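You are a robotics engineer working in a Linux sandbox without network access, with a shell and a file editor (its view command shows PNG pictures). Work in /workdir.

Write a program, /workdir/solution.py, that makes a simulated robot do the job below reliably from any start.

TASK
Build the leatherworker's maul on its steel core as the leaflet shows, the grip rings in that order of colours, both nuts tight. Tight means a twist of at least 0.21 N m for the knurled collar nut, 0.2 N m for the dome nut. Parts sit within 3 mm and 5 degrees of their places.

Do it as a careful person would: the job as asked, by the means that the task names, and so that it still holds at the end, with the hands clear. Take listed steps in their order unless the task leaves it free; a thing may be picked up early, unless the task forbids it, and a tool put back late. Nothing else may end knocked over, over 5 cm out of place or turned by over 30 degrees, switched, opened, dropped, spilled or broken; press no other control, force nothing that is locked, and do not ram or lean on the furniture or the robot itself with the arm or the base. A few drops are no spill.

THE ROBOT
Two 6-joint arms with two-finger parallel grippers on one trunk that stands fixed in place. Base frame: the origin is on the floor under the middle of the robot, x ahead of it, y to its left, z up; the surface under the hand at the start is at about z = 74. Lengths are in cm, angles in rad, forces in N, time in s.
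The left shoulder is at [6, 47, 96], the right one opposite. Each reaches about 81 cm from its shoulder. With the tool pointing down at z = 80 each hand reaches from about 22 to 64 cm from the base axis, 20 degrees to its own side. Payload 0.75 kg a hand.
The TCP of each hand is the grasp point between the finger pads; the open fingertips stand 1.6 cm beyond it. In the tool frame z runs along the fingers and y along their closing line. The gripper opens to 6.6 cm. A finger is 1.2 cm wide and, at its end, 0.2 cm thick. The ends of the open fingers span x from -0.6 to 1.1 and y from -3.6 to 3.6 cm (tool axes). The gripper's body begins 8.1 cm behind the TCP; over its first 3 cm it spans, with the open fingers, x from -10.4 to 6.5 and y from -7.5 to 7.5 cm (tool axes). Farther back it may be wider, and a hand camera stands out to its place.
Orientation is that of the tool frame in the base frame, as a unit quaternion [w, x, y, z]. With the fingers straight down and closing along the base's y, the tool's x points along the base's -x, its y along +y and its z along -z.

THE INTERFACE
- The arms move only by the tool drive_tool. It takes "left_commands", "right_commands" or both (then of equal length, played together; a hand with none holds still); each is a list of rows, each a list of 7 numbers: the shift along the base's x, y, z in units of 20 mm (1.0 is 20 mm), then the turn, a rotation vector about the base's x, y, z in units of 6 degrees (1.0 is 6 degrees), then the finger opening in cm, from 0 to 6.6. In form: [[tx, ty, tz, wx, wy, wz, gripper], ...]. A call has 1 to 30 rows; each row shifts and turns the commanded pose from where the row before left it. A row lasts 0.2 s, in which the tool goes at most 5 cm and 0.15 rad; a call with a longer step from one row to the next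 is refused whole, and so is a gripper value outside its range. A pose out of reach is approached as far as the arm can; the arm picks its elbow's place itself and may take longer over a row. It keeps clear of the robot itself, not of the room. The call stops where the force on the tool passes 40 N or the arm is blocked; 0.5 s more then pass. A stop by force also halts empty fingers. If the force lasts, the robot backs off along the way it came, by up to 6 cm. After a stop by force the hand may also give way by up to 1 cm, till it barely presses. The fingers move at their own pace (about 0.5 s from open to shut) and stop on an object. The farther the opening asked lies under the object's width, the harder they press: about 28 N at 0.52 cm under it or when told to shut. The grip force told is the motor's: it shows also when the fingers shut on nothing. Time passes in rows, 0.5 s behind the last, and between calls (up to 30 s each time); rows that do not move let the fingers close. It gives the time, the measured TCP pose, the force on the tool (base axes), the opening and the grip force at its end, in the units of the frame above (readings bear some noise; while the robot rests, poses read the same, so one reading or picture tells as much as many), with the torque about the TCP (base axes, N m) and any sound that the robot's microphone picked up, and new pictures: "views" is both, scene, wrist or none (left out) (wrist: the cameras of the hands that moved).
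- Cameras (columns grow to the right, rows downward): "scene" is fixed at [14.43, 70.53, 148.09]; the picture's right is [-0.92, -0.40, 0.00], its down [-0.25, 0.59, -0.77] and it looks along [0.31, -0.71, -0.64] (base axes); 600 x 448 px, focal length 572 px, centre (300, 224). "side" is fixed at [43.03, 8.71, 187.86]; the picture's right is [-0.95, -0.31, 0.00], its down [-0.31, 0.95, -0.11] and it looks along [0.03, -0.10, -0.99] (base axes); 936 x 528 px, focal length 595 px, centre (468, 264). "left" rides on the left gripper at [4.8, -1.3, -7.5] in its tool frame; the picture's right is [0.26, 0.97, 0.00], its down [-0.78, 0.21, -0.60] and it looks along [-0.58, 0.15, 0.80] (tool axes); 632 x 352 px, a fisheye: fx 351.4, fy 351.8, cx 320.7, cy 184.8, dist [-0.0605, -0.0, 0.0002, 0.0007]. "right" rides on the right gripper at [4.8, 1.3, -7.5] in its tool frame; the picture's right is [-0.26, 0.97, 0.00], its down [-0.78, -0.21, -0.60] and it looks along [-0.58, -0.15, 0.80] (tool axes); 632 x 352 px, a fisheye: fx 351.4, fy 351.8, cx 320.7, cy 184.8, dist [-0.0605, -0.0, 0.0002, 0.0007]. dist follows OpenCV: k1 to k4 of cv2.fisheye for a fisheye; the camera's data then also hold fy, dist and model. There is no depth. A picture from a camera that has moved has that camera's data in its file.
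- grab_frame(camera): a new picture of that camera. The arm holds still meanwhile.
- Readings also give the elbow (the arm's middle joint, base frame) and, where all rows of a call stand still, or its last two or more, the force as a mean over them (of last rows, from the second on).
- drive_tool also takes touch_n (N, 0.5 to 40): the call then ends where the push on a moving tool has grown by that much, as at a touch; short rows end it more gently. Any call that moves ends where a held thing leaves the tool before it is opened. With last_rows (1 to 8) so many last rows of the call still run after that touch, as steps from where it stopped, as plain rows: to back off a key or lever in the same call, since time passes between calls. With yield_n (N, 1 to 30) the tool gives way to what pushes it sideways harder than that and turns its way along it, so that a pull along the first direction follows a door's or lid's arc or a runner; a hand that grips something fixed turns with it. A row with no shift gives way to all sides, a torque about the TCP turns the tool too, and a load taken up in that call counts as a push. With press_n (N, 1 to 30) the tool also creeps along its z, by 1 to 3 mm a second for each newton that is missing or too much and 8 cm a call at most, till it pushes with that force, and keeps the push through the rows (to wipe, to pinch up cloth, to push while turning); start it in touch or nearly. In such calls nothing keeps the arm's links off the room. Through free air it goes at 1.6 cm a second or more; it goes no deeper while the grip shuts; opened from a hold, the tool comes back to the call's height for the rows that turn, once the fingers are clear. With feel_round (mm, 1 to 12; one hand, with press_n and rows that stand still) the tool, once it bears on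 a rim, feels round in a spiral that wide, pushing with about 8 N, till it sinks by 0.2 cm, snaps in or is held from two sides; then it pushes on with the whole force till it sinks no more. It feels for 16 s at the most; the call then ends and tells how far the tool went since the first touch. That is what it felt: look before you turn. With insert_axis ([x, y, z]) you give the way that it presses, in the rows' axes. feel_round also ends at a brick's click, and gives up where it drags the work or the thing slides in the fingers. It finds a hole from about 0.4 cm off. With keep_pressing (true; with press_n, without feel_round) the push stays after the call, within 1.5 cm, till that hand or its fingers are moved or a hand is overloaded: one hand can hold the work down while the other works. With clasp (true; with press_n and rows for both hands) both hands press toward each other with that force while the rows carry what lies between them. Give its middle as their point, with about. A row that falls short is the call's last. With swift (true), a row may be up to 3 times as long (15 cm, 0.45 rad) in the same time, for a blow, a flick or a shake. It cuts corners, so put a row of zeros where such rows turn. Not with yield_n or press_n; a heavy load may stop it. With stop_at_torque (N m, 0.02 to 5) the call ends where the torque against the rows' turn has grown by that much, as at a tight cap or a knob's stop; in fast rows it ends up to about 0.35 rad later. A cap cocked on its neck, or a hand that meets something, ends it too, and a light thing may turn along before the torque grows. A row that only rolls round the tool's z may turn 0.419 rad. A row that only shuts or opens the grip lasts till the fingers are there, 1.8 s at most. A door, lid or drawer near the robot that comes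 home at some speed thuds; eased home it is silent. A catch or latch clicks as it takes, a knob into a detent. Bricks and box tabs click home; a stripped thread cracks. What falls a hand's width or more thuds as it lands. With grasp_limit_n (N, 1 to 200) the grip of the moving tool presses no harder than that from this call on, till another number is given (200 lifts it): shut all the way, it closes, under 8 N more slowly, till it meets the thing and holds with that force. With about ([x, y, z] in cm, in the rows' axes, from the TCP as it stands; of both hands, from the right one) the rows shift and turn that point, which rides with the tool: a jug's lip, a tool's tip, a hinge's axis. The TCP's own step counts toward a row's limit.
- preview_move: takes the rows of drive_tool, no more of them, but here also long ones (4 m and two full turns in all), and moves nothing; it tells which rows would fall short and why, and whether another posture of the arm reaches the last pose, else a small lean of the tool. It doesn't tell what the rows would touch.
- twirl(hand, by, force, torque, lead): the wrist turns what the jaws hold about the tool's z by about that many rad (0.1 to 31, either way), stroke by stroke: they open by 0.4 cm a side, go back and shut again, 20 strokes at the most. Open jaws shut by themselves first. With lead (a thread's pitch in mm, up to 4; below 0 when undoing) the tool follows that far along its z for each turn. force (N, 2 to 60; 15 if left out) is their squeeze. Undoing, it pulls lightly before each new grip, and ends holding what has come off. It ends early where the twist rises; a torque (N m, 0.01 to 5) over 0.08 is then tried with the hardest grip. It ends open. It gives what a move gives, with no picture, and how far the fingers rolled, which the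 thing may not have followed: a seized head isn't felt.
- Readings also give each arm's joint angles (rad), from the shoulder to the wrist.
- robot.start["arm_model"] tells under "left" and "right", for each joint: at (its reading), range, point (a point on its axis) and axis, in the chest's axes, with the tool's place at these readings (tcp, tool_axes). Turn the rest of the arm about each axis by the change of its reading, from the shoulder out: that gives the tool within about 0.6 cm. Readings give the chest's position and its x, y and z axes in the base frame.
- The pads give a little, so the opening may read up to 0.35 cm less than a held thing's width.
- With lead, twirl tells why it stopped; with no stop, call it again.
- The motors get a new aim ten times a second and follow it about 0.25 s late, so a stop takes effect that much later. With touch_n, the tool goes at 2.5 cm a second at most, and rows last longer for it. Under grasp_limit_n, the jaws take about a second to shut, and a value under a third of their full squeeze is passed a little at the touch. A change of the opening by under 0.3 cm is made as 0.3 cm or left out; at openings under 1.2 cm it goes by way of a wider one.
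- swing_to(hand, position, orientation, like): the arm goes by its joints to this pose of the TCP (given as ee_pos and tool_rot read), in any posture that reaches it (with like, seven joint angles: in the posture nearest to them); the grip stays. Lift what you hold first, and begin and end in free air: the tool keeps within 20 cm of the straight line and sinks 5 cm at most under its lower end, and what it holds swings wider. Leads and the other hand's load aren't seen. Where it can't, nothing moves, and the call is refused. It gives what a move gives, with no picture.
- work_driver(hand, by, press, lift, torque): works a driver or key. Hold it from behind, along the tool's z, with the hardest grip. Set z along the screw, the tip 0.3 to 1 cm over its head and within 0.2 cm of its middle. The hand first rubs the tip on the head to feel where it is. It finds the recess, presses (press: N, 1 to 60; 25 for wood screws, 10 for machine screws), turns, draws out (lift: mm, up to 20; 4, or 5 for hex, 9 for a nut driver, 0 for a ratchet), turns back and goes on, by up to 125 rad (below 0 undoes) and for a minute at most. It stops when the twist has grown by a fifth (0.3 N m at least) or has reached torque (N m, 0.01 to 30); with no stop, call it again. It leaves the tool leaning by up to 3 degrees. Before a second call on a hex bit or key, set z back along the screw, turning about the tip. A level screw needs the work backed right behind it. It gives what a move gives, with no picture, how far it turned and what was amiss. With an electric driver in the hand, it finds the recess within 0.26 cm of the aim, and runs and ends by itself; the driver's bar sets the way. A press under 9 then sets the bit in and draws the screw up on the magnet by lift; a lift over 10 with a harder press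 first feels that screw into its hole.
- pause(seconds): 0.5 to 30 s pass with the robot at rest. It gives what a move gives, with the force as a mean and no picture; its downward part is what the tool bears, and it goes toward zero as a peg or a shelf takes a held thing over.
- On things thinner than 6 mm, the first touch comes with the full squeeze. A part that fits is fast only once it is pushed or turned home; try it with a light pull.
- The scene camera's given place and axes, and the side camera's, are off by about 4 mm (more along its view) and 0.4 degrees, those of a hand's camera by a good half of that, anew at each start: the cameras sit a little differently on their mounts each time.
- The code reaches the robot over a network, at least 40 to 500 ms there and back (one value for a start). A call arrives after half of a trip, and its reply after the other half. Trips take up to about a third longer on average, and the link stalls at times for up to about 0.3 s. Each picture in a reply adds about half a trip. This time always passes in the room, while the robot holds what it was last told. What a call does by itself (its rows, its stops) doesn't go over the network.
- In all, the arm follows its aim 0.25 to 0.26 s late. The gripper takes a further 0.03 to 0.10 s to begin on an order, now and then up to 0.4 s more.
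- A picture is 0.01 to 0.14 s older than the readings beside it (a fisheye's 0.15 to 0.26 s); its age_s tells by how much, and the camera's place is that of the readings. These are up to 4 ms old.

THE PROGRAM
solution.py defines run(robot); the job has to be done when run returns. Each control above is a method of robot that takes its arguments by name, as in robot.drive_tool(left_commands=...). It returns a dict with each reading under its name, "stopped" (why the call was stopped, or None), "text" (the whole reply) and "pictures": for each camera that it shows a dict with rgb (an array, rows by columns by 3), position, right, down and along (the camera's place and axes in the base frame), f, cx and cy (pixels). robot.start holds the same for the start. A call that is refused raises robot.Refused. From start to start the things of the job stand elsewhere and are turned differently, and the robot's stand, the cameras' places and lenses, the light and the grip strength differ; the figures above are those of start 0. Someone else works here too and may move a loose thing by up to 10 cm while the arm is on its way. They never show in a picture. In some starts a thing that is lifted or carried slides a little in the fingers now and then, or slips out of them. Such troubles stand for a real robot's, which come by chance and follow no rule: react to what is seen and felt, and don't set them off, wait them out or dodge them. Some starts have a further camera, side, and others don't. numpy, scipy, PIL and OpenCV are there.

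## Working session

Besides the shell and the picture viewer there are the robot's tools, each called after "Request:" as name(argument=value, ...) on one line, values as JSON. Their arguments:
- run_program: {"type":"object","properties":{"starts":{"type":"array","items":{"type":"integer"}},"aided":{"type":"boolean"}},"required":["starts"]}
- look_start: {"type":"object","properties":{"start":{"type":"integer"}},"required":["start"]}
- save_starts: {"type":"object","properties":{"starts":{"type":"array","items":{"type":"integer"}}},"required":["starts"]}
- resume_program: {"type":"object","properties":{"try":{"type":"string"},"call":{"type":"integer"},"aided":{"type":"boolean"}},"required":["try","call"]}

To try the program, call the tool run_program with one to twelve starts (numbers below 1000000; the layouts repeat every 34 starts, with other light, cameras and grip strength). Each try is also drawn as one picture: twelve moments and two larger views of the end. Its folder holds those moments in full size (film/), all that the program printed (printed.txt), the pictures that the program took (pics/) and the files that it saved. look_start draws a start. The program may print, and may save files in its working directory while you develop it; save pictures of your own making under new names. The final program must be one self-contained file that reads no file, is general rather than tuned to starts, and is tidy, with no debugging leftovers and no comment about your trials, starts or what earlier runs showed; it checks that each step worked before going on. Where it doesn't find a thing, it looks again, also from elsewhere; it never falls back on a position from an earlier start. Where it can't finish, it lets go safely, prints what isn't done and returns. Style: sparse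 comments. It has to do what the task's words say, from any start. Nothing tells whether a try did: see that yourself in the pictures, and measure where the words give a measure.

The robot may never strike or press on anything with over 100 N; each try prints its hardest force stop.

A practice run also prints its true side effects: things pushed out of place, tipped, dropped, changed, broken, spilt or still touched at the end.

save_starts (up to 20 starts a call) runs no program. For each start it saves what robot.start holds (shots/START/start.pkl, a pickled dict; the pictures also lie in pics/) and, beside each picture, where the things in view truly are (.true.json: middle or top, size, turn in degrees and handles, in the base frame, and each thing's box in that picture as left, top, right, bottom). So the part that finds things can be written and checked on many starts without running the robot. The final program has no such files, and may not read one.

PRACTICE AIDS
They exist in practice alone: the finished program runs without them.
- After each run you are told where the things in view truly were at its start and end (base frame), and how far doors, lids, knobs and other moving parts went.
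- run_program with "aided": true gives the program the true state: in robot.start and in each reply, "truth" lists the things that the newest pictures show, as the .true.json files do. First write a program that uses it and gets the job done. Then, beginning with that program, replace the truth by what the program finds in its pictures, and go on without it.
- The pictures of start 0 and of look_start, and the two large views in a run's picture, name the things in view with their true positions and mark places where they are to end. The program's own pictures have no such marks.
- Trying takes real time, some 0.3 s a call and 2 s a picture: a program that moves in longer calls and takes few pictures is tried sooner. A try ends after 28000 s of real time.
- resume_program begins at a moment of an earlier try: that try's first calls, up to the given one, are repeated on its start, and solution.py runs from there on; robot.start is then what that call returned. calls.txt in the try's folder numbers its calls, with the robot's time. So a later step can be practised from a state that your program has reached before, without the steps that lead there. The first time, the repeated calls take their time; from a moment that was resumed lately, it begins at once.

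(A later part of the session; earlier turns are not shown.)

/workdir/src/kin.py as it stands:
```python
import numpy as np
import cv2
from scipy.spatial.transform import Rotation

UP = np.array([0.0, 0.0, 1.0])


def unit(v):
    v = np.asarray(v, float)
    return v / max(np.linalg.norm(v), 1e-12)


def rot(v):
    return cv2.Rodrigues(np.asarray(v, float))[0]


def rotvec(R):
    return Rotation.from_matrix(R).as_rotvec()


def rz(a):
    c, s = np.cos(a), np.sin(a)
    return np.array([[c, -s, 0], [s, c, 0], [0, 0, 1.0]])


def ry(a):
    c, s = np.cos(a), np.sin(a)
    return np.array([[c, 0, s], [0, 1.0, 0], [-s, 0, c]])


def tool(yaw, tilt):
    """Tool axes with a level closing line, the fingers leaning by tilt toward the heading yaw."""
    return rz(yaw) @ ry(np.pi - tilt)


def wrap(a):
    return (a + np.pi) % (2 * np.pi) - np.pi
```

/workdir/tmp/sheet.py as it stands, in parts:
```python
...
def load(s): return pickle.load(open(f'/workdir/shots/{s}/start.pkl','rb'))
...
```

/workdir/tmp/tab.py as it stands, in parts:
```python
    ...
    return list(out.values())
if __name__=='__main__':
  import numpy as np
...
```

Request:
run_program(starts=[5], aided=true)

```text
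start 5: the program ran to its end; ended at 80 s after 67 calls; force stops 0; side effects: none; picture: runs/003_start5/film.png
truly, at the start (base frame, cm): maul head middle [61.9, 6.5, 78.5], turned 149.0 degrees; head plate middle [42.8, 8.1, 75.6], turned 25.0 degrees; leather grip ring middle [56.1, -20.9, 75.7], turned 37.0 degrees; leather grip ring middle [47.1, 22.2, 75.7], turned 165.0 degrees; leather grip ring middle [40.3, -32.6, 75.7], turned -144.0 degrees; leather grip ring middle [39.1, 25.4, 75.7], turned -165.0 degrees; leather grip ring middle [44.5, 32.6, 75.7], turned -7.0 degrees; leather grip ring middle [46.6, -34.4, 75.7], turned 10.0 degrees; leather grip ring middle [42.1, 14.9, 75.7], turned 35.0 degrees; leather grip ring middle [65.9, -32.6, 75.7], turned 165.0 degrees; leather grip ring middle [56.3, 31.7, 75.7], turned 67.0 degrees; brass pommel middle [49.8, 2.9, 75.6], turned 148.0 degrees; knurled collar nut middle [46.2, -10.1, 75.9], turned 61.0 degrees; dome nut middle [44.1, 0.6, 76.2], turned -46.0 degrees; maul core middle [51.0, -3.5, 86.0], turned -90.0 degrees; maul board middle [53.0, -3.5, 74.9], turned -90.0 degrees
truly, at the end (base frame, cm): maul head middle [61.9, 6.5, 78.5], turned 149.0 degrees; head plate middle [42.8, 8.1, 75.6], turned 25.0 degrees; leather grip ring middle [56.1, -20.9, 75.7], turned 37.0 degrees; leather grip ring middle [47.1, 22.2, 75.7], turned 165.0 degrees; leather grip ring middle [40.3, -32.6, 75.7], turned -144.0 degrees; leather grip ring middle [39.1, 25.4, 75.7], turned -165.0 degrees; leather grip ring middle [44.5, 32.6, 75.7], turned -7.0 degrees; leather grip ring middle [46.6, -34.4, 75.7], turned 10.0 degrees; leather grip ring middle [42.1, 14.9, 75.7], turned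 35.0 degrees; leather grip ring middle [65.9, -32.6, 75.7], turned 165.0 degrees; leather grip ring middle [56.3, 31.7, 75.7], turned 67.0 degrees; brass pommel middle [49.8, 2.9, 75.6], turned 148.0 degrees; knurled collar nut middle [46.2, -10.1, 75.9], turned 61.0 degrees; dome nut middle [44.1, 0.6, 76.2], turned -46.0 degrees; maul core middle [51.0, -3.5, 86.0], turned -90.0 degrees; maul board middle [53.0, -3.5, 74.9], turned -90.0 degrees
6]
z -0.1 [ 35.51 -22.13  98.18] [2.5, 2.8, 0.5]
z -0.1 [ 35.52 -22.12  98.16] [3.4, 2.3, 1.5]
z -0.1 [ 35.53 -22.1   98.13] [3.0, 0.8, 0.4]
z -0.1 [ 35.48 -22.15  98.02] [2.8, 1.8, 0.9]
z -0.1 [ 35.5  -22.14  97.99] [2.4, 2.0, 1.3]
z -0.1 [ 35.53 -22.11  97.96] [1.8, 2.8, 1.7]
z -0.1 [ 35.54 -22.11  97.95] [1.7, 2.3, 0.4]
right go [48.  -6.5 99. ] err [-0.28 -0.43 -0.28] [-0.11  0.2  -0.1 ] None [-4.6, -2.6, 0.1] 38.5
right go [48.  -6.5 92. ] err [0.26 0.22 0.55] [ 0.52 -0.65 -0.09] None [0.8, 0.6, 1.8] 40.0
right go [48.  -6.5 85. ] err [0.   0.07 0.07] [ 0.14 -0.41 -0.07] None [0.3, 0.9, 0.9] 41.9
right go [ 40 -16  92] err [-0.09  0.12 -1.36] [-0.95  1.35  0.4 ] None [3.0, 3.2, -1.4] 44.0
right go [47.8  2.9 87.6] err [ 0.01 -0.29  0.72] [ 0.56 -0.66 -0.36] None [-5.8, -7.4, -0.4] 46.8
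right go [47.8  2.9 79.6] err [0.12 0.07 0.6 ] [ 0.46 -0.58 -0.15] None [0.6, 0.7, 2.3] 48.5
right go [47.8  2.9 87.6] err [-0.52 -0.57 -3.73] [-2.59  2.04  0.04] None [-0.2, -1.6, -2.6] 50.1
right go [ 44.2 -10.1  87.9] err [0.19 0.75 1.62] [ 0.66 -0.5   0.19] None [3.6, 3.6, -0.3] 52.3
right go [ 44.2 -10.1  79.9] err [ 0.28 -0.04  2.31] [ 1.88 -1.78 -0.12] None [0.7, 0.5, 2.1] 54.0
right go [ 44.2 -10.1  87.9] err [-0.45 -0.6  -2.67] [-2.21  1.84 -0.08] None [0.1, -0.2, -2.4] 55.6
right go [42.1  0.6 88.2] err [0.34 0.23 1.99] [ 1.82 -1.29 -0.13] None [-3.8, -4.3, -0.9] 57.5
right go [42.1  0.6 80.2] err [0.17 0.26 0.41] [ 0.2  -0.04  0.29] None [1.3, 1.3, 1.6] 59.3
right go [42.1  0.6 88.2] err [-0.39 -0.58 -3.06] [-2.19  1.61 -0.12] None [0.1, 0.6, -2.7] 61.2
right go [ 40 -25  95] err [0.44 1.07 2.2 ] [ 0.73 -1.42  0.1 ] None [4.6, 2.7, -1.2] 64.3
right go [ 40 -25  95] err [-0.23 -0.19  0.25] [ 0.28 -0.19  0.07] None [3.5, 3.2, 0.4] 65.5
right go [ 40 -25  95] err [-0.21 -0.32  0.25] [ 0.04 -0.22 -0.36] None [-2.4, -2.7, -2.4] 66.7
left go [58.9  9.5 92.5] err [-0.57  0.23 -0.25] [-0.07  1.09 -0.75] None [-4.9, 4.1, -0.1] 70.5
left go [58.9  9.5 84.5] err [ 0.39 -0.04  0.58] [-0.38 -0.6   0.1 ] None [1.4, -0.6, 3.0] 72.2
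left go [58.9  9.5 92.5] err [-0.46  0.41 -3.56] [1.59 2.41 0.14] None [0.8, -0.2, -2.3] 73.8
left go [39.8 11.1 89.6] err [ 0.5  -0.27  1.91] [-0.77 -0.83  0.01] None [3.9, -3.8, -0.4] 76.3
left go [39.8 11.1 81.6] err [ 0.05 -0.07  1.91] [-1.76 -1.58  0.05] None [0.7, -0.6, 2.2] 78.1
left go [39.8 11.1 89.6] err [-0.47  0.43 -2.36] [ 2.26  1.9  -0.08] None [0.9, 1.3, -2.7] 79.7
dict_keys(['stopped', 'text', 'taken', 'truth', 'pictures']) taken
```

```bash
cd /workdir; ls runs runs/003_start5 runs/003_start5/pics; head -75 runs/003_start5/printed.txt | cut -c1-200; head -5 runs/003_start5/calls.txt | cut -c1-200
```

```text
runs:
003_start5

runs/003_start5:
calls.txt
film
film.png
log.pkl
pics
printed.txt
solution.py

runs/003_start5/pics:
000_left.json
000_left.png
000_right.json
000_right.png
000_scene.json
000_scene.png
000_side.json
000_side.png
051_right.json
051_right.png
053_right.json
053_right.png
053_scene.json
053_scene.png
054_right.json
054_right.png
058_right.json
058_right.png
062_right.json
062_right.png
066_right.json
066_right.png
070_right.json
070_right.png
071_right.json
071_right.png
074_left.json
074_left.png
078_left.json
078_left.png
080_scene.json
080_scene.png
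right go [ 36 -22  98] err [-0.16 -0.04 -0.25] [-0.21  1.9   0.47] None [3.8, 3.2, -0.2] 2.6
clock: 2.6
left_ee_pos: [31.58, 16.2, 109.56]
left_tool_rot: [-0.003, 0.001, 1.0, 0.003]
left_force: [0.1, 0.6, 0.2]
left_mean force: [0.21, -0.59, 0.56]
left_wrist_torque: [0.0, 0.03, 0.01]
left_width: 6.59
left_finger_force: 0.0
left_joint angles: [0.878, 0.159, 0.0, 1.25, 0.002, 1.744, 0.876]
left_elbow: [12.81, 38.81, 124.69]
right_ee_pos: [35.84, -22.04, 97.75]
right_tool_rot: [0.147, -0.34, 0.927, 0.064]
right_force: [3.8, 3.2, -0.2]
right_mean force: [3.57, 3.11, 0.36]
right_wrist_torque: [-0.08, 0.05, 0.01]
right_width: 6.59
right_finger_force: 0.0
right_joint angles: [0.684, -0.059, 0.0, 1.955, 0.031, 0.925, -0.035]
right_elbow: [9.19, -44.43, 126.3]
right joints allow a turn about the tool's z of: [2.967, -2.967]
chest position: [-0.0, 0.0, 96.01]
chest axes: [[1.0, 0.0, 0.0], [0.0, 1.0, 0.0], [0.0, 0.0, 1.0]]
dict_keys(['stopped', 'text', 'clock', 'left_ee_pos', 'left_tool_rot', 'left_force', 'left_mean force', 'left_wrist_torque', 'left_width', 'left_finger_force', 'left_joint angles', 'left_elbow', 'righ
still [ 35.83 -22.05  97.74]
still [ 35.82 -22.07  97.74]
still [ 35.82 -22.08  97.73]
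x 0.1 [ 35.81 -22.09  97.74] [2.1, 1.6, 0.2]
x 0.1 [ 35.9  -22.15  97.74] [2.0, 1.5, 0.5]
x 0.1 [ 35.93 -22.18  97.75] [-0.1, 1.2, -1.0]
x 0.1 [ 36.01 -22.27  97.77] [-0.1, -0.1, -1.5]
x 0.1 [ 36.09 -22.32  97.79] [-1.0, 0.0, -0.9]
x 0.1 [ 36.16 -22.35  97.85] [-1.7, -1.3, -2.1]
x 0.1 [ 36.18 -22.33  97.89] [-1.9, -1.1, -1.4]
x 0.1 [ 36.38 -22.32  98.1 ] [-2.0, -1.2, -1.5]
x -0.1 [ 36.4  -22.31  98.12] [-0.8, -0.7, -1.0]
x -0.1 [ 36.4  -22.29  98.14] [0.7, -0.9, -1.1]
x -0.1 [ 36.37 -22.25  98.13] [0.4, -0.1, -0.2]
x -0.1 [ 36.31 -22.17  98.13] [1.7, 2.1, -0.3]
x -0.1 [ 36.3  -22.18  98.12] [2.2, 2.2, 1.3]
x -0.1 [ 36.24 -22.15  98.09] [3.3, 2.0, 0.2]
x -0.1 [ 36.19 -22.18  98.01] [3.9, 1.9, 1.4]
x -0.1 [ 36.02 -22.12  97.92] [3.0, 1.4, 0.2]
x -0.1 [ 35.97 -22.12  97.87] [2.9, 1.4, 0.7]
x -0.1 [ 35.86 -22.15  97.76] [3.6, 3.1, 0.3]
x -0.1 [ 35.69 -22.07  97.75] [3.9, 2.1, -0.1]
x -0.1 [ 35.59 -22.13  97.75] [3.6, 2.5, 0.4]
z 0.1 [ 35.58 -22.14  97.75] [2.7, 2.6, 0.7]
z 0.1 [ 35.55 -22.13  97.75] [3.9, 2.4, -0.3]
z 0.1 [ 35.53 -22.13  97.75] [1.7, 0.4, -1.9]
z 0.1 [ 35.48 -22.16  97.75] [1.5, 0.5, -1.7]
z 0.1 [ 35.41 -22.21  97.81] [2.0, 0.8, -2.4]
z 0.1 [ 35.4  -22.22  97.84] [2.0, 0.8, -2.6]
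z 0.1 [ 35.36 -22.27  97.91] [1.0, -0.3, -2.6]
z 0.1 [ 35.36 -22.25  98.06] [-0.1, 0.8, -2.6]
z -0.1 [ 35.37 -22.24  98.1 ] [0.9, 1.3, -2.4]
z -0.1 [ 35.36 -22.24  98.1 ] [1.6, 1.3, -1.4]
z -0.1 [ 35.38 -22.22  98.13] [2.3, 1.0, -0.2]
z -0.1 [ 35.42 -22.19  98.16] [2.0, 0.9, 0.1]
z -0.1 [ 35.44 -22.17  98.18] [2.9, 1.3, 0.6]
z -0.1 [ 35.51 -22.13  98.18] [2.5, 2.8, 0.5]
z -0.1 [ 35.52 -22.12  98.16] [3.4, 2.3, 1.5]
z -0.1 [ 35.53 -22.1   98.13] [3.0, 0.8, 0.4]
z -0.1 [ 35.48 -22.15  98.02] [2.8, 1.8, 0.9]
z -0.1 [ 35.5  -22.14  97.99] [2.4, 2.0, 1.3]
z -0.1 [ 35.53 -22.11  97.96] [1.8, 2.8, 1.7]
z -0.1 [ 35.54 -22.11  97.95] [1.7, 2.3, 0.4]
right go [48.  -6.5 99. ] err [-0.28 -0.43 -0.28] [-0.11  0.2  -0.1 ] None [-4.6, -2.6, 0.1] 38.5
right go [48.  -6.5 92. ] err [0.26 0.22 0.55] [ 0.52 -0.65 -0.09] None [0.8, 0.6, 1.8] 40.0
right go [48.  -6.5 85. ] err [0.   0.07 0.07] [ 0.14 -0.41 -0.07] None [0.3, 0.9, 0.9] 41.9
right go [ 40 -16  92] err [-0.09  0.12 -1.36] [-0.95  1.35  0.4 ] None [3.0, 3.2, -1.4] 44.0
right go [47.8  2.9 87.6] err [ 0.01 -0.29  0.72] [ 0.56 -0.66 -0.36] None [-5.8, -7.4, -0.4] 46.8
right go [47.8  2.9 79.6] err [0.12 0.07 0.6 ] [ 0.46 -0.58 -0.15] None [0.6, 0.7, 2.3] 48.5
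right go [47.8  2.9 87.6] err [-0.52 -0.57 -3.73] [-2.59  2.04  0.04] None [-0.2, -1.6, -2.6] 50.1
right go [ 44.2 -10.1  87.9] err [0.19 0.75 1.62] [ 0.66 -0.5   0.19] None [3.6, 3.6, -0.3] 52.3
1 2.6 s drive_tool
2 3.5 s drive_tool
3 4.5 s drive_tool
4 5.4 s drive_tool
5 6.2 s drive_tool
```

```bash
cd /workdir; cat > tmp/mont.py <<'E'
import sys,cv2,numpy as np,os
def mont(files,cols=2,scale=1.0,out='/workdir/tmp/a.png',crop=None):
    ims=[]
    for f in files:
        im=cv2.imread(f) if isinstance(f,str) else f
        if crop: im=im[crop[1]:crop[3],crop[0]:crop[2]]
        im=cv2.resize(im,None,fx=scale,fy=scale,interpolation=cv2.INTER_CUBIC if scale>1 else cv2.INTER_AREA)
        if isinstance(f,str): cv2.putText(im,os.path.basename(f)[:-4],(4,14),0,.5,(0,255,255),1)
        ims.append(im)
    h=max(i.shape[0] for i in ims);w=max(i.shape[1] for i in ims)
    ims=[cv2.copyMakeBorder(i,0,h-i.shape[0],0,w-i.shape[1],0) for i in ims]
    while len(ims)%cols: ims.append(ims[0]*0)
    cv2.imwrite(out,np.vstack([np.hstack(ims[i:i+cols]) for i in range(0,len(ims),cols)]))
if __name__=='__main__':
    mont(sys.argv[3:],int(sys.argv[1]),float(sys.argv[2]))
E
cd runs/003_start5/pics; python3 /workdir/tmp/mont.py 3 1 051_right.png 053_right.png 054_right.png 058_right.png 062_right.png 066_right.png 070_right.png 071_right.png 074_left.png 078_left.png 053_scene.png
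cd /workdir; cat > tmp/an1.py <<'E'
import pickle,sys;sys.path.insert(0,'src')
from kin import *
np.set_printoptions(precision=2,suppress=True,linewidth=170)
L=pickle.load(open('runs/003_start5/log.pkl','rb'));S=pickle.load(open('shots/5/start.pkl','rb'))
def pose(d,h):
    q=d[h+'_tool_rot']; return np.array(d[h+'_ee_pos']),Rotation.from_quat([*q[1:],q[0]]).as_matrix()
C={h:pose(S,h) for h in('left','right')}
for i,(h,rows,k,r) in enumerate(L):
    p,R=C[h]
    for w in rows: p=p+2*np.array(w[:3]);R=rot(np.radians(6*np.array(w[3:6])))@R
    C[h]=p,R;pm,Rm=pose(r,h)
    if i==0 or i>43: print(i,h,p,'meas-cmd',pm-p,np.degrees(rotvec(Rm@R.T)),r[h+'_mean force'],r[h+'_joint angles'])
E
python3 tmp/an1.py
```

```text
0 right [ 36. -22.  98.] meas-cmd [-0.16 -0.04 -0.25] [-0.21  1.9   0.47] [3.57, 3.11, 0.36] [0.684, -0.059, 0.0, 1.955, 0.031, 0.925, -0.035]
44 right [48.06 -6.39 98.65] meas-cmd [-0.34 -0.54  0.07] [-0.01  1.3   0.74] [-3.51, -3.26, -0.22] [0.759, 0.33, 0.0, 1.566, 0.038, 0.466, -0.052]
45 right [48.34 -5.96 91.93] meas-cmd [-0.08 -0.32  0.62] [0.5  0.65 0.66] [0.52, 0.94, 1.49] [0.763, 0.433, 0.0, 1.634, 0.042, 0.278, -0.058]
46 right [48.08 -6.18 84.38] meas-cmd [-0.08 -0.25  0.69] [0.65 0.24 0.58] [1.04, 0.83, 2.02] [0.764, 0.564, 0.0, 1.696, 0.115, 0.093, -0.131]
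47 right [ 40.08 -15.75  91.31] meas-cmd [-0.17 -0.13 -0.67] [-0.23  1.66  0.85] [3.04, 2.86, -1.62] [0.724, 0.159, 0.0, 2.028, 0.11, 0.377, -0.157]
48 right [47.97  3.03 88.27] meas-cmd [-0.16 -0.42  0.05] [0.26 1.03 0.42] [-5.18, -5.84, 0.23] [0.876, 0.792, 0.0, 1.026, -0.026, 0.784, 0.044]
49 right [47.96  3.32 79.55] meas-cmd [-0.04 -0.35  0.65] [0.72 0.45 0.27] [1.01, 1.06, 1.93] [0.878, 0.923, 0.0, 1.059, -0.026, 0.625, 0.045]
50 right [47.84  3.25 86.95] meas-cmd [-0.56 -0.92 -3.08] [-1.86  2.5   0.27] [-0.4, -0.93, -2.72] [0.878, 0.871, 0.0, 1.007, -0.021, 0.799, 0.035]
51 right [44.76 -9.18 90.98] meas-cmd [-0.37 -0.17 -1.46] [-0.94  2.17  0.52] [3.62, 3.99, -1.0] [0.782, 0.407, 0.0, 1.67, -0.033, 0.529, 0.061]
52 right [44.57 -9.93 81.36] meas-cmd [-0.09 -0.21  0.85] [0.95 0.39 0.41] [0.46, 0.42, 1.84] [0.77, 0.522, 0.0, 1.777, -0.051, 0.274, 0.075]
53 right [44.29 -9.89 87.05] meas-cmd [-0.54 -0.81 -1.82] [-1.24  2.25  0.26] [-0.21, -0.2, -2.43] [0.773, 0.463, 0.0, 1.719, -0.04, 0.487, 0.059]
54 right [42.64  1.41 90.02] meas-cmd [-0.2  -0.58  0.17] [0.24 0.72 0.19] [-3.39, -4.87, 0.1] [0.925, 0.581, 0.0, 1.354, -0.023, 0.644, 0.045]
55 right [42.3   1.18 80.03] meas-cmd [-0.03 -0.32  0.58] [0.45 0.69 0.45] [0.96, 0.93, 1.36] [0.927, 0.744, 0.0, 1.395, -0.026, 0.476, 0.047]
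56 right [42.13  0.92 87.62] meas-cmd [-0.42 -0.9  -2.48] [-1.74  2.31  0.31] [-0.03, -0.39, -2.71] [0.927, 0.654, 0.0, 1.375, -0.024, 0.635, 0.045]
57 right [ 40.42 -24.1   97.48] meas-cmd [ 0.02  0.17 -0.28] [-0.08  1.35  0.45] [3.75, 2.79, -0.4] [0.613, -0.079, 0.0, 2.066, -0.084, 0.606, 0.143]
58 right [ 39.98 -25.17  95.28] meas-cmd [-0.21 -0.02 -0.03] [0.21 1.17 0.51] [3.23, 2.52, 0.31] [0.588, -0.08, 0.0, 2.133, -0.054, 0.562, 0.101]
59 right [ 40.21 -24.98  95.03] meas-cmd [-0.42 -0.34  0.22] [0.26 0.95 0.14] [-1.42, -0.97, -0.83] [0.588, -0.08, 0.0, 2.133, -0.065, 0.564, 0.115]
60 left [58.89  9.49 92.52] meas-cmd [-0.56  0.24 -0.27] [ 0.    1.04 -0.69] [-5.84, 3.71, -0.33] [0.611, 0.693, 0.0, 1.096, 0.038, 0.757, -0.045]
61 left [59.46  9.26 84.77] meas-cmd [-0.17  0.2   0.31] [-0.38  0.43 -0.59] [1.33, -0.78, 1.79] [0.611, 0.803, 0.0, 1.152, 0.017, 0.565, -0.028]
62 left [59.07  9.3  92.19] meas-cmd [-0.63  0.61 -3.25] [ 1.19  2.86 -0.43] [-0.08, 0.43, -2.62] [0.613, 0.747, 0.0, 1.096, 0.014, 0.738, -0.021]
63 left [40.43 10.49 92.85] meas-cmd [-0.13  0.34 -1.34] [ 0.96  1.73 -0.45] [3.74, -3.79, -1.02] [0.812, 0.236, 0.0, 1.904, 0.0, 0.374, -0.003]
64 left [39.93 10.76 82.94] meas-cmd [-0.08  0.27  0.57] [-0.81  0.15 -0.41] [1.18, -0.43, 1.45] [0.817, 0.393, 0.0, 2.005, -0.021, 0.093, 0.024]
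65 left [39.88 10.83 89.03] meas-cmd [-0.55  0.7  -1.79] [ 1.44  2.06 -0.45] [-0.15, 0.46, -2.55] [0.819, 0.302, 0.0, 1.943, -0.014, 0.337, 0.016]
```

View /workdir/tmp/a.png

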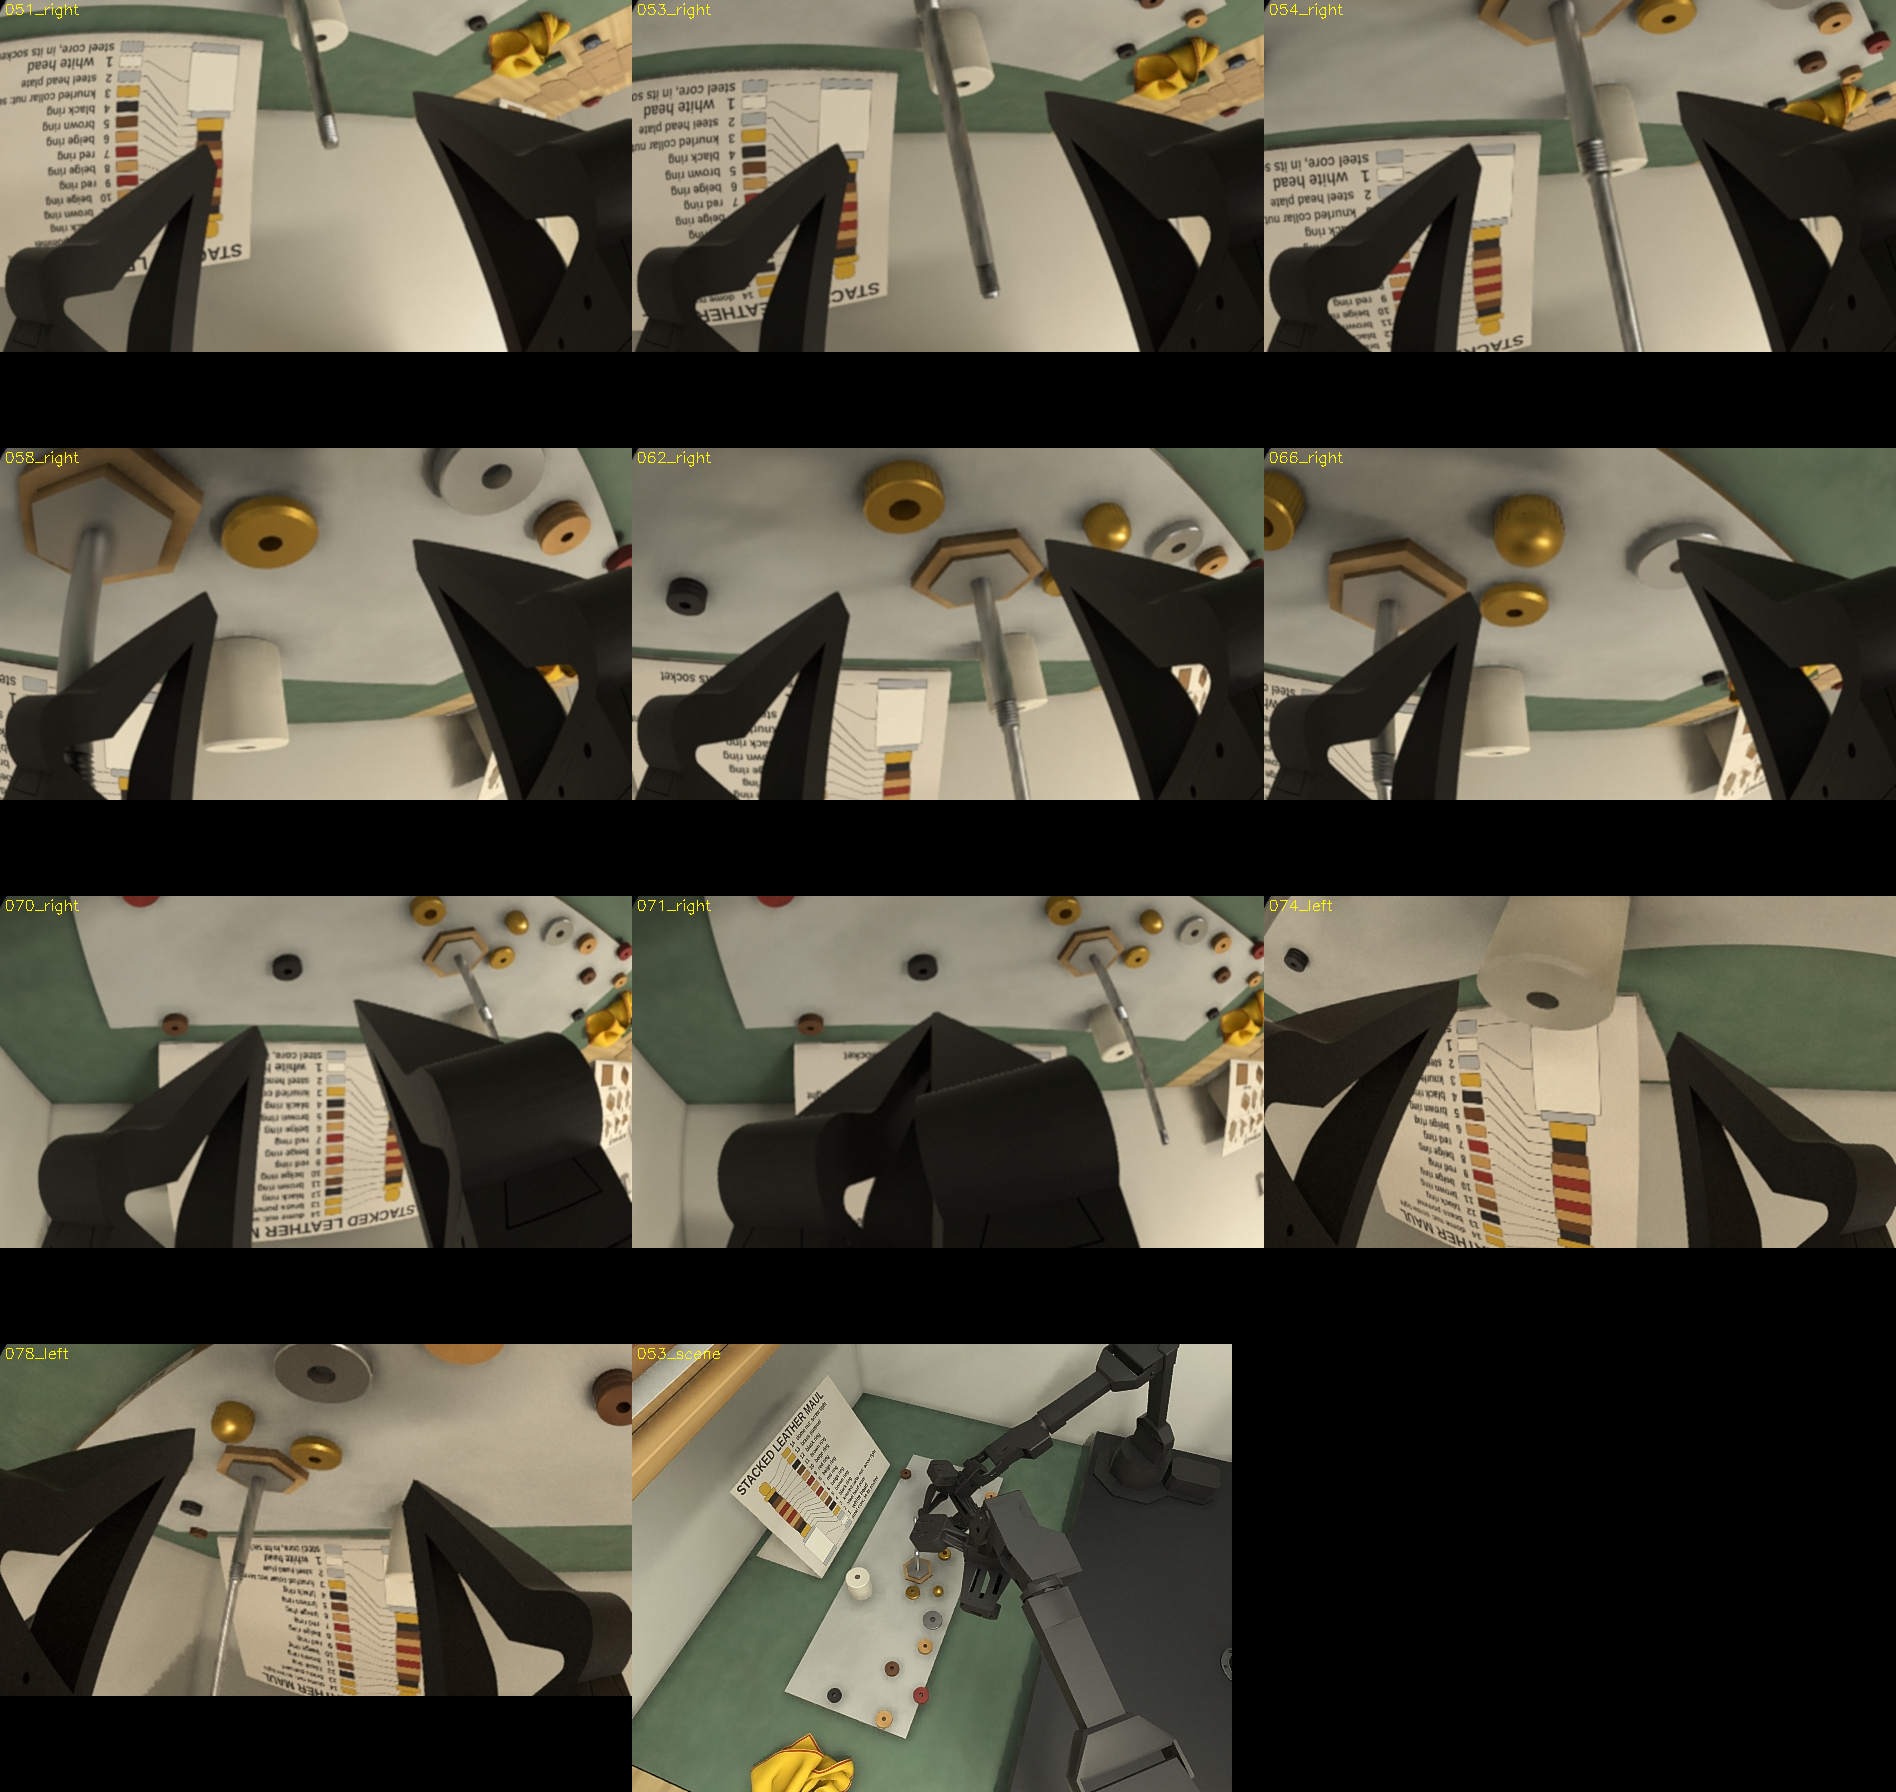

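```bash
cd /workdir; cat >> src/kin.py <<'E'


UPPER, ELBOW_OFFSET, FOREARM, HAND = 30.0, 6.0, 30.0, 20.0
LOW = np.array([-3.05, -1.81, 0.035, -3.05, -1.83, -3.05])
HIGH = np.array([3.05, 1.22, 3.10, 3.05, 2.19, 3.05])


def fk(shoulder, q):
    """TCP and tool axes; q is in the right arm's sense of turning."""
    A = rz(q[0]) @ ry(q[1])
    B = A @ ry(q[2])
    R = B @ rz(q[3]) @ ry(q[4]) @ rz(q[5])
    return shoulder + A @ [ELBOW_OFFSET, 0, UPPER] + B[:, 2] * FOREARM + R[:, 2] * HAND, R


def ik(shoulder, p, R, near=None):
    w = p - R[:, 2] * HAND - shoulder
    r, d, a = np.hypot(w[0], w[1]), np.linalg.norm(w), np.hypot(UPPER, ELBOW_OFFSET)
    c = (d * d - a * a - FOREARM ** 2) / (2 * a * FOREARM)
    if abs(c) >= 1:
        return None
    bend, crook = np.arccos(c), np.arctan2(ELBOW_OFFSET, UPPER)
    q0 = np.arctan2(w[1], w[0])
    q1 = np.arctan2(r, w[2]) - np.arctan2(FOREARM * np.sin(bend), a + FOREARM * c) - crook
    q2 = bend + crook
    M = (rz(q0) @ ry(q1 + q2)).T @ R
    q4 = np.arccos(np.clip(M[2, 2], -1, 1))
    q3, q5 = np.arctan2(M[1, 2], M[0, 2]), np.arctan2(M[2, 1], -M[2, 0])
    both = [np.array([q0, q1, q2, q3, q4, q5]),
            np.array([q0, q1, q2, wrap(q3 + np.pi), -q4, wrap(q5 + np.pi)])]
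    return min(both, key=lambda q: abs(q[3] - (0 if near is None else near[3])))
E
cat > tmp/an1.py <<'E'
import pickle,sys;sys.path.insert(0,'src')
from kin import *
np.set_printoptions(precision=1,suppress=True,linewidth=170)
L=pickle.load(open('runs/003_start5/log.pkl','rb'));S=pickle.load(open('shots/5/start.pkl','rb'))
SH={'left':np.array([6,47,96.]),'right':np.array([6,-47,96.])}
SG={'left':np.array([-1,1,1,-1,1,-1]),'right':np.ones(6)}
def pose(d,h):
    q=d[h+'_tool_rot']; return np.array(d[h+'_ee_pos']),Rotation.from_quat([*q[1:],q[0]]).as_matrix()
def J(d,h): return np.delete(d[h+'_joint angles'],2)*SG[h]
C={h:pose(S,h) for h in('left','right')};prev={h:J(S,h) for h in C}
for i,(h,rows,k,r) in enumerate(L):
    p,R=C[h]
    for w in rows: p=p+2*np.array(w[:3]);R=rot(np.radians(6*np.array(w[3:6])))@R
    C[h]=p,R;pm,Rm=pose(r,h);q=J(r,h);pf,Rf=fk(SH[h],q);qc=ik(SH[h],p,R,q)
    if i%3==0 or i>43: print(i,h[0],'fk',(pf-pm)*10,'moved',(q-prev[h])*1000,'q-qc',(q-qc)*1000)
    prev[h]=q
E
python3 tmp/an1.py
```

```text
0 r fk [ 0.4  0.4 -0.1] moved [ -379.  -403.   904.    31.  -834. -1098.] q-qc [-10.   14.6 -14.   29.2  27.8 -30. ]
3 r fk [ 0.4  0.1 -0.6] moved [0. 0. 0. 2. 0. 0.] q-qc [-12.   14.6 -12.   31.2  27.8 -30. ]
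6 r fk [ 0.6 -0.  -0.1] moved [-2.  0.  0.  2.  0. -2.] q-qc [-11.1   5.3  -2.7  30.6  23.8 -29.8]
9 r fk [ 0.  -0.  -0.8] moved [-4.  0.  0.  0.  0. -5.] q-qc [-12.3  -2.    4.7  30.1  22.7 -32.8]
12 r fk [ 0.3  0.4 -0.3] moved [ 0.  0. -2.  0.  0.  0.] q-qc [-13.3  -4.5  -1.5  30.2  22.3 -36.5]
15 r fk [ 0.4 -0.1 -0.4] moved [2. 0. 0. 0. 0. 3.] q-qc [-16.1   2.9  -9.9  32.8  23.4 -34.5]
18 r fk [ 0.5  0.1 -0.3] moved [0. 0. 1. 0. 0. 0.] q-qc [-20.   10.2 -15.2  35.3  24.5 -39.6]
21 r fk [-0.2  0.5 -0.1] moved [2. 0. 3. 0. 0. 3.] q-qc [-17.   15.5 -14.4  34.9  25.4 -36.9]
24 r fk [ 0.2  0.5 -0.4] moved [ 0.  0.  0.  0. -2.  0.] q-qc [-16.   16.4 -10.6  34.7  20.7 -35.7]
27 r fk [ 0.7 -0.1  0. ] moved [0. 0. 0. 0. 3. 0.] q-qc [-16.   17.5  -3.5  32.7  15.5 -35.7]
30 r fk [0.3 0.7 0.4] moved [ 0. -2. -2.  0.  3.  0.] q-qc [-14.   15.5   1.6  32.7  15.4 -34.7]
33 r fk [ 0.   0.2 -0.8] moved [0. 0. 0. 0. 0. 0.] q-qc [-14.   14.5  -3.8  32.7  24.7 -34.7]
36 r fk [ 0.2  0.3 -0.4] moved [ 0.  0.  2.  0. -3.  0.] q-qc [-14.    9.5 -10.9  32.7  27.9 -34.7]
39 r fk [ 0.5  0.5 -0.2] moved [ 0.  0.  2.  0. -3.  0.] q-qc [-14.    6.3 -14.9  32.7  26.  -34.7]
42 r fk [ 0.1  0.2 -0.1] moved [ 0.  0.  4.  0. -5.  0.] q-qc [-14.    1.1 -12.8  32.7  25.2 -34.8]
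44 r fk [ 0.4  0.2 -0.9] moved [  71.  409. -408.    7. -443.  -22.] q-qc [-12.6 -12.8  11.4  63.6  19.5 -65.4]
45 r fk [ 0.2  0.3 -1. ] moved [   4.  103.   68.    4. -188.   -6.] q-qc [-10.9 -14.6   2.2  89.1  17.3 -93.4]
46 r fk [ 0.6  0.2 -0.9] moved [   1.  131.   62.   73. -185.  -73.] q-qc [  -9.5  -17.     7.8  228.8    7.4 -233.8]
47 r fk [ 0.9  0.2 -0.3] moved [ -40. -405.  332.   -5.  284.  -26.] q-qc [-12.6  16.6  -6.7  73.5  18.2 -81.9]
48 r fk [ 0.4  0.3 -0.1] moved [  152.   633. -1002.  -136.   407.   201.] q-qc [ -9.4 -12.8  20.3  32.3  -1.9 -29.3]
49 r fk [-0.2  0.3 -0.8] moved [   2.  131.   33.    0. -159.    1.] q-qc [ -8.9 -23.3  27.   35.6  -7.9 -34. ]
50 r fk [ 0.6  0.1 -0.9] moved [  0. -52. -52.   5. 174. -10.] q-qc [ -8.4  30.1  34.   23.9 -10.5 -24.1]
51 r fk [ 0.4  0.5 -0.9] moved [ -96. -464.  663.  -12. -270.   26.] q-qc [ -4.5  27.7  -3.4  40.8  14.8 -39.1]
52 r fk [-0.1  0.6 -0.1] moved [ -12.  115.  107.  -18. -255.   14.] q-qc [ -8.9 -24.   11.5  82.9   3.4 -85.2]
53 r fk [ 0.5  0.5 -0.9] moved [  3. -59. -58.  11. 213. -16.] q-qc [-11.2  24.   17.8  42.7   0.6 -47.3]
54 r fk [ 0.   0.7 -0.1] moved [ 152.  118. -365.   17.  157.  -14.] q-qc [ -8.4 -18.4  25.1  29.8  -3.5 -28.1]
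55 r fk [-0.2  0.4 -0.3] moved [   2.  163.   41.   -3. -168.    2.] q-qc [ -8.9 -17.9  13.2  45.7   4.5 -47.7]
56 r fk [-0.   0.9 -0.1] moved [  0. -90. -20.   2. 159.  -2.] q-qc [-10.1  27.4  24.5  37.7  -6.4 -39.9]
57 r fk [0.5 0.2 0.2] moved [-314. -733.  691.  -60.  -29.   98.] q-qc [ -5.4  15.9 -16.5  32.9  18.1 -33. ]
58 r fk [ 0.2  0.2 -0.6] moved [-25.  -1.  67.  30. -44. -42.] q-qc [ -8.2   1.8  -5.3  44.1  17.5 -46.2]
59 r fk [ 0.4  0.4 -0.7] moved [  0.   0.   0. -11.   2.  14.] q-qc [-10.8 -13.6   4.8  40.6  18.8 -40.7]
60 l fk [ 0.3 -0.4 -0.4] moved [ 267.  534. -154.  -36. -987.  921.] q-qc [  3.  -11.1  25.2 -24.2   1.   24.3]
61 l fk [ 0.2 -0.2 -0.6] moved [   0.  110.   56.   21. -192.  -17.] q-qc [  6.8 -10.5   9.8 -36.2   4.7  40.4]
62 l fk [ 0.6 -0.7 -0.1] moved [ -2. -56. -56.   3. 173.  -7.] q-qc [  7.9  30.6  35.4 -29.3 -13.6  29.8]
63 l fk [ 0.1 -0.1 -1. ] moved [-199. -511.  808.   14. -364.  -18.] q-qc [ 10.8  24.5   3.  -56.4   7.7  62.6]
64 l fk [ 0.2 -0.6 -0.9] moved [  -5.  157.  101.   21. -281.  -27.] q-qc [   9.9  -16.8   11.4 -202.    -3.9  209. ]
65 l fk [ 0.  -0.4 -0.6] moved [ -2. -91. -62.  -7. 244.   8.] q-qc [  7.6  24.   19.4 -49.8  -1.3  54. ]
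```

```bash
cd /workdir; cat > tmp/base.py <<'E'
import pickle
LOG=[]
SH={'left':np.array([6,47,96.]),'right':np.array([6,-47,96.])}
SG={'left':np.array([-1,1,1,-1,1,-1]),'right':np.ones(6)}
rad=np.radians
def pose(d,h):
    q=d[h+'_tool_rot']; return np.array(d[h+'_ee_pos']),Rotation.from_quat([*q[1:],q[0]]).as_matrix()
def J(d,h): return np.delete(d[h+'_joint angles'],2)*SG[h]
class H:
    def __init__(s,robot):
        s.r=robot; s.last=robot.start; s.C={h:pose(s.last,h) for h in SH}; s.Q={h:J(s.last,h) for h in SH}
    def play(s,h,poses,g,tag='',still=1,**k):
        p,R=s.C[h];rows=[]
        for p1,R1 in poses:
            rows.append([*((p1-p)/2),*(np.degrees(rotvec(R1@R.T))/6),g]);p,R=p1,R1
        rows+=[[0]*6+[g]]*still
        s.last=s.r.drive_tool(**{h+'_commands':[list(map(float,r)) for r in rows]},**k)
        s.C[h]=p,R; s.Q[h]=ik(SH[h],p,R,s.Q[h])
        r=dict(s.last); r['pictures']={c:{a:b for a,b in v.items() if a!='rgb'} for c,v in r.get('pictures',{}).items()}
        LOG.append((tag,h,s.C[h],s.Q[h],r))
        if s.last['stopped']: print('STOP',tag,s.last['stopped'])
    def goq(s,h,q,g=6.6,tag='',speed=1,**k):
        q0=s.Q[h];n=int(min(28,max(1,np.ceil(np.abs(q-q0).max()/.07/speed))))
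        s.play(h,[fk(SH[h],q0+(q-q0)*(i+1)/n) for i in range(n)],g,tag,**k)
    def go(s,h,p,R,g=6.6,tag='',speed=1,**k):
        p0,R0=s.C[h]; d=np.array(p)-p0; w=rotvec(R@R0.T)
        n=int(max(1,np.ceil(np.linalg.norm(d)/2.5/speed),np.ceil(np.linalg.norm(w)/.12/speed)))
        s.play(h,[(p0+d*(i+1)/n,rot(w*(i+1)/n)@R0) for i in range(n)],g,tag,**k)
E
cat > tmp/exp2.py <<'E'
def run(robot):
    h=H(robot); rng=np.random.default_rng(1)
    print(robot.preview_move(right_commands=[[1,0,0,0,0,0,6.6]])['text'])
    print(robot.preview_move(right_commands=[[30,0,0,0,0,0,6.6]])['text'])
    h.go('left',[30,35,105],tool(rad(-20),rad(10)))
    h.go('right',[46,-18,103],tool(rad(40),rad(35)))
    q0=h.Q['right'].copy()
    for j in range(6):
        for a in [-.08,-.06,-.04,-.02,0,.02,.04,.06,.08,.07,.06,.05,.04,.03,.02,.01,0,-.01,-.02]:
            q=q0.copy();q[j]+=a;h.goq('right',q,tag=f'sweep{j}')
    for hand,sg,n in (('right',-1,45),('left',1,15)):
        if hand=='left': h.go('right',[30,-35,105],tool(rad(20),rad(10)))
        k=0
        while k<n:
            p=np.array([rng.uniform(30,50),sg*rng.uniform(20,40),rng.uniform(86,103)])
            v=p-SH[hand];yaw=np.arctan2(v[1],v[0])+rad(rng.uniform(-15,50))*-sg
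            R=tool(yaw,rad(rng.uniform(0,35)));q=ik(SH[hand],p,R)
            if q is None or q[2]<.7 or q[4]<.25: continue
            h.go(hand,p,R,tag='rand',views='wrist',still=2);k+=1
    pickle.dump(LOG,open('log.pkl','wb'))
E
cat src/kin.py tmp/base.py tmp/exp2.py > solution.py
```

```text
(no output)
```

Request:
run_program(starts=[5,7], aided=true)

```text
start 5: the program ran to its end; ended at 256 s after 179 calls; force stops 0; side effects: none; picture: runs/004_start5/film.png
truly, at the start (base frame, cm): maul head middle [61.9, 6.5, 78.5], turned 149.0 degrees; head plate middle [42.8, 8.1, 75.6], turned 25.0 degrees; leather grip ring middle [56.1, -20.9, 75.7], turned 37.0 degrees; leather grip ring middle [47.1, 22.2, 75.7], turned 165.0 degrees; leather grip ring middle [40.3, -32.6, 75.7], turned -144.0 degrees; leather grip ring middle [39.1, 25.4, 75.7], turned -165.0 degrees; leather grip ring middle [44.5, 32.6, 75.7], turned -7.0 degrees; leather grip ring middle [46.6, -34.4, 75.7], turned 10.0 degrees; leather grip ring middle [42.1, 14.9, 75.7], turned 35.0 degrees; leather grip ring middle [65.9, -32.6, 75.7], turned 165.0 degrees; leather grip ring middle [56.3, 31.7, 75.7], turned 67.0 degrees; brass pommel middle [49.8, 2.9, 75.6], turned 148.0 degrees; knurled collar nut middle [46.2, -10.1, 75.9], turned 61.0 degrees; dome nut middle [44.1, 0.6, 76.2], turned -46.0 degrees; maul core middle [51.0, -3.5, 86.0], turned -90.0 degrees; maul board middle [53.0, -3.5, 74.9], turned -90.0 degrees
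truly, at the end (base frame, cm): maul head middle [61.9, 6.5, 78.5], turned 149.0 degrees; head plate middle [42.8, 8.1, 75.6], turned 25.0 degrees; leather grip ring middle [56.1, -20.9, 75.7], turned 37.0 degrees; leather grip ring middle [47.1, 22.2, 75.7], turned 165.0 degrees; leather grip ring middle [40.3, -32.6, 75.7], turned -144.0 degrees; leather grip ring middle [39.1, 25.4, 75.7], turned -165.0 degrees; leather grip ring middle [44.5, 32.6, 75.7], turned -7.0 degrees; leather grip ring middle [46.6, -34.4, 75.7], turned 10.0 degrees; leather grip ring middle [42.1, 14.9, 75.7], turned 35.0 degrees; leather grip ring middle [65.9, -32.6, 75.7], turned 165.0 degrees; leather grip ring middle [56.3, 31.7, 75.7], turned 67.0 degrees; brass pommel middle [49.8, 2.9, 75.6], turned 148.0 degrees; knurled collar nut middle [46.2, -10.1, 75.9], turned 61.0 degrees; dome nut middle [44.1, 0.6, 76.2], turned -46.0 degrees; duster middle [54.5, 48.6, 75.9], its own corners [[47.9, 41.8, 74.2], [44.4, 50.1, 75.1], [61.9, 48.8, 74.1], [58.0, 40.1, 74.1]], 24% lying open; maul core middle [51.0, -3.5, 86.0], turned -90.0 degrees
every row is in reach
right hand would fall short: row 1 (row 1: joint 5 at its end (1 is at the shoulder); short by 48.5 cm and 0.0 rad; no clear posture reaches the last pose from here)

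start 7: the program ran to its end; ended at 323 s after 179 calls; force stops 0; side effects: none; picture: runs/004_start7/film.png
truly, at the start (base frame, cm): maul head middle [40.6, -16.2, 78.5], turned -37.0 degrees; head plate middle [60.5, -17.9, 75.6], turned 63.0 degrees; leather grip ring middle [40.5, -8.1, 75.7], turned 88.0 degrees; leather grip ring middle [50.2, 14.3, 75.7], turned -54.0 degrees; leather grip ring middle [43.2, -41.2, 75.7], turned 47.0 degrees; leather grip ring middle [46.4, 5.3, 75.7], turned 129.0 degrees; leather grip ring middle [44.2, 24.4, 75.7], turned 70.0 degrees; leather grip ring middle [64.9, -42.9, 75.7], turned -62.0 degrees; leather grip ring middle [50.5, 21.7, 75.7], turned 135.0 degrees; leather grip ring middle [49.1, -44.9, 75.7], turned 85.0 degrees; leather grip ring middle [53.8, 5.8, 75.7], turned 31.0 degrees; brass pommel middle [59.9, -1.6, 75.6], turned 178.0 degrees; knurled collar nut middle [58.2, -9.3, 75.9], turned 11.0 degrees; dome nut middle [40.0, -31.8, 76.2], turned 81.0 degrees; maul core middle [51.0, -13.5, 86.0], turned -90.0 degrees; maul board middle [53.0, -13.5, 74.9], turned -90.0 degrees
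truly, at the end (base frame, cm): maul head middle [40.6, -16.2, 78.5], turned -37.0 degrees; head plate middle [60.5, -17.9, 75.6], turned 63.0 degrees; leather grip ring middle [40.5, -8.1, 75.7], turned 88.0 degrees; leather grip ring middle [50.2, 14.3, 75.7], turned -54.0 degrees; leather grip ring middle [43.2, -41.2, 75.7], turned 47.0 degrees; leather grip ring middle [46.4, 5.3, 75.7], turned 129.0 degrees; leather grip ring middle [44.2, 24.4, 75.7], turned 70.0 degrees; leather grip ring middle [64.9, -42.9, 75.7], turned -62.0 degrees; leather grip ring middle [50.5, 21.7, 75.7], turned 135.0 degrees; leather grip ring middle [49.1, -44.9, 75.7], turned 85.0 degrees; leather grip ring middle [53.8, 5.8, 75.7], turned 31.0 degrees; brass pommel middle [59.9, -1.6, 75.6], turned 178.0 degrees; knurled collar nut middle [58.2, -9.3, 75.9], turned 11.0 degrees; dome nut middle [40.0, -31.8, 76.2], turned 81.0 degrees; duster middle [54.5, 38.6, 75.9], its own corners [[48.0, 31.7, 74.2], [44.4, 40.0, 75.1], [61.9, 38.8, 74.1], [58.1, 30.1, 74.1]], 24% lying open; balm tin middle [42.5, 54.6, 74.8], turned -85.0 degrees
every row is in reach
right hand would fall short: row 1 (row 1: joint 5 at its end (1 is at the shoulder); short by 42.5 cm and 0.0 rad; no clear posture reaches the last pose from here)
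```

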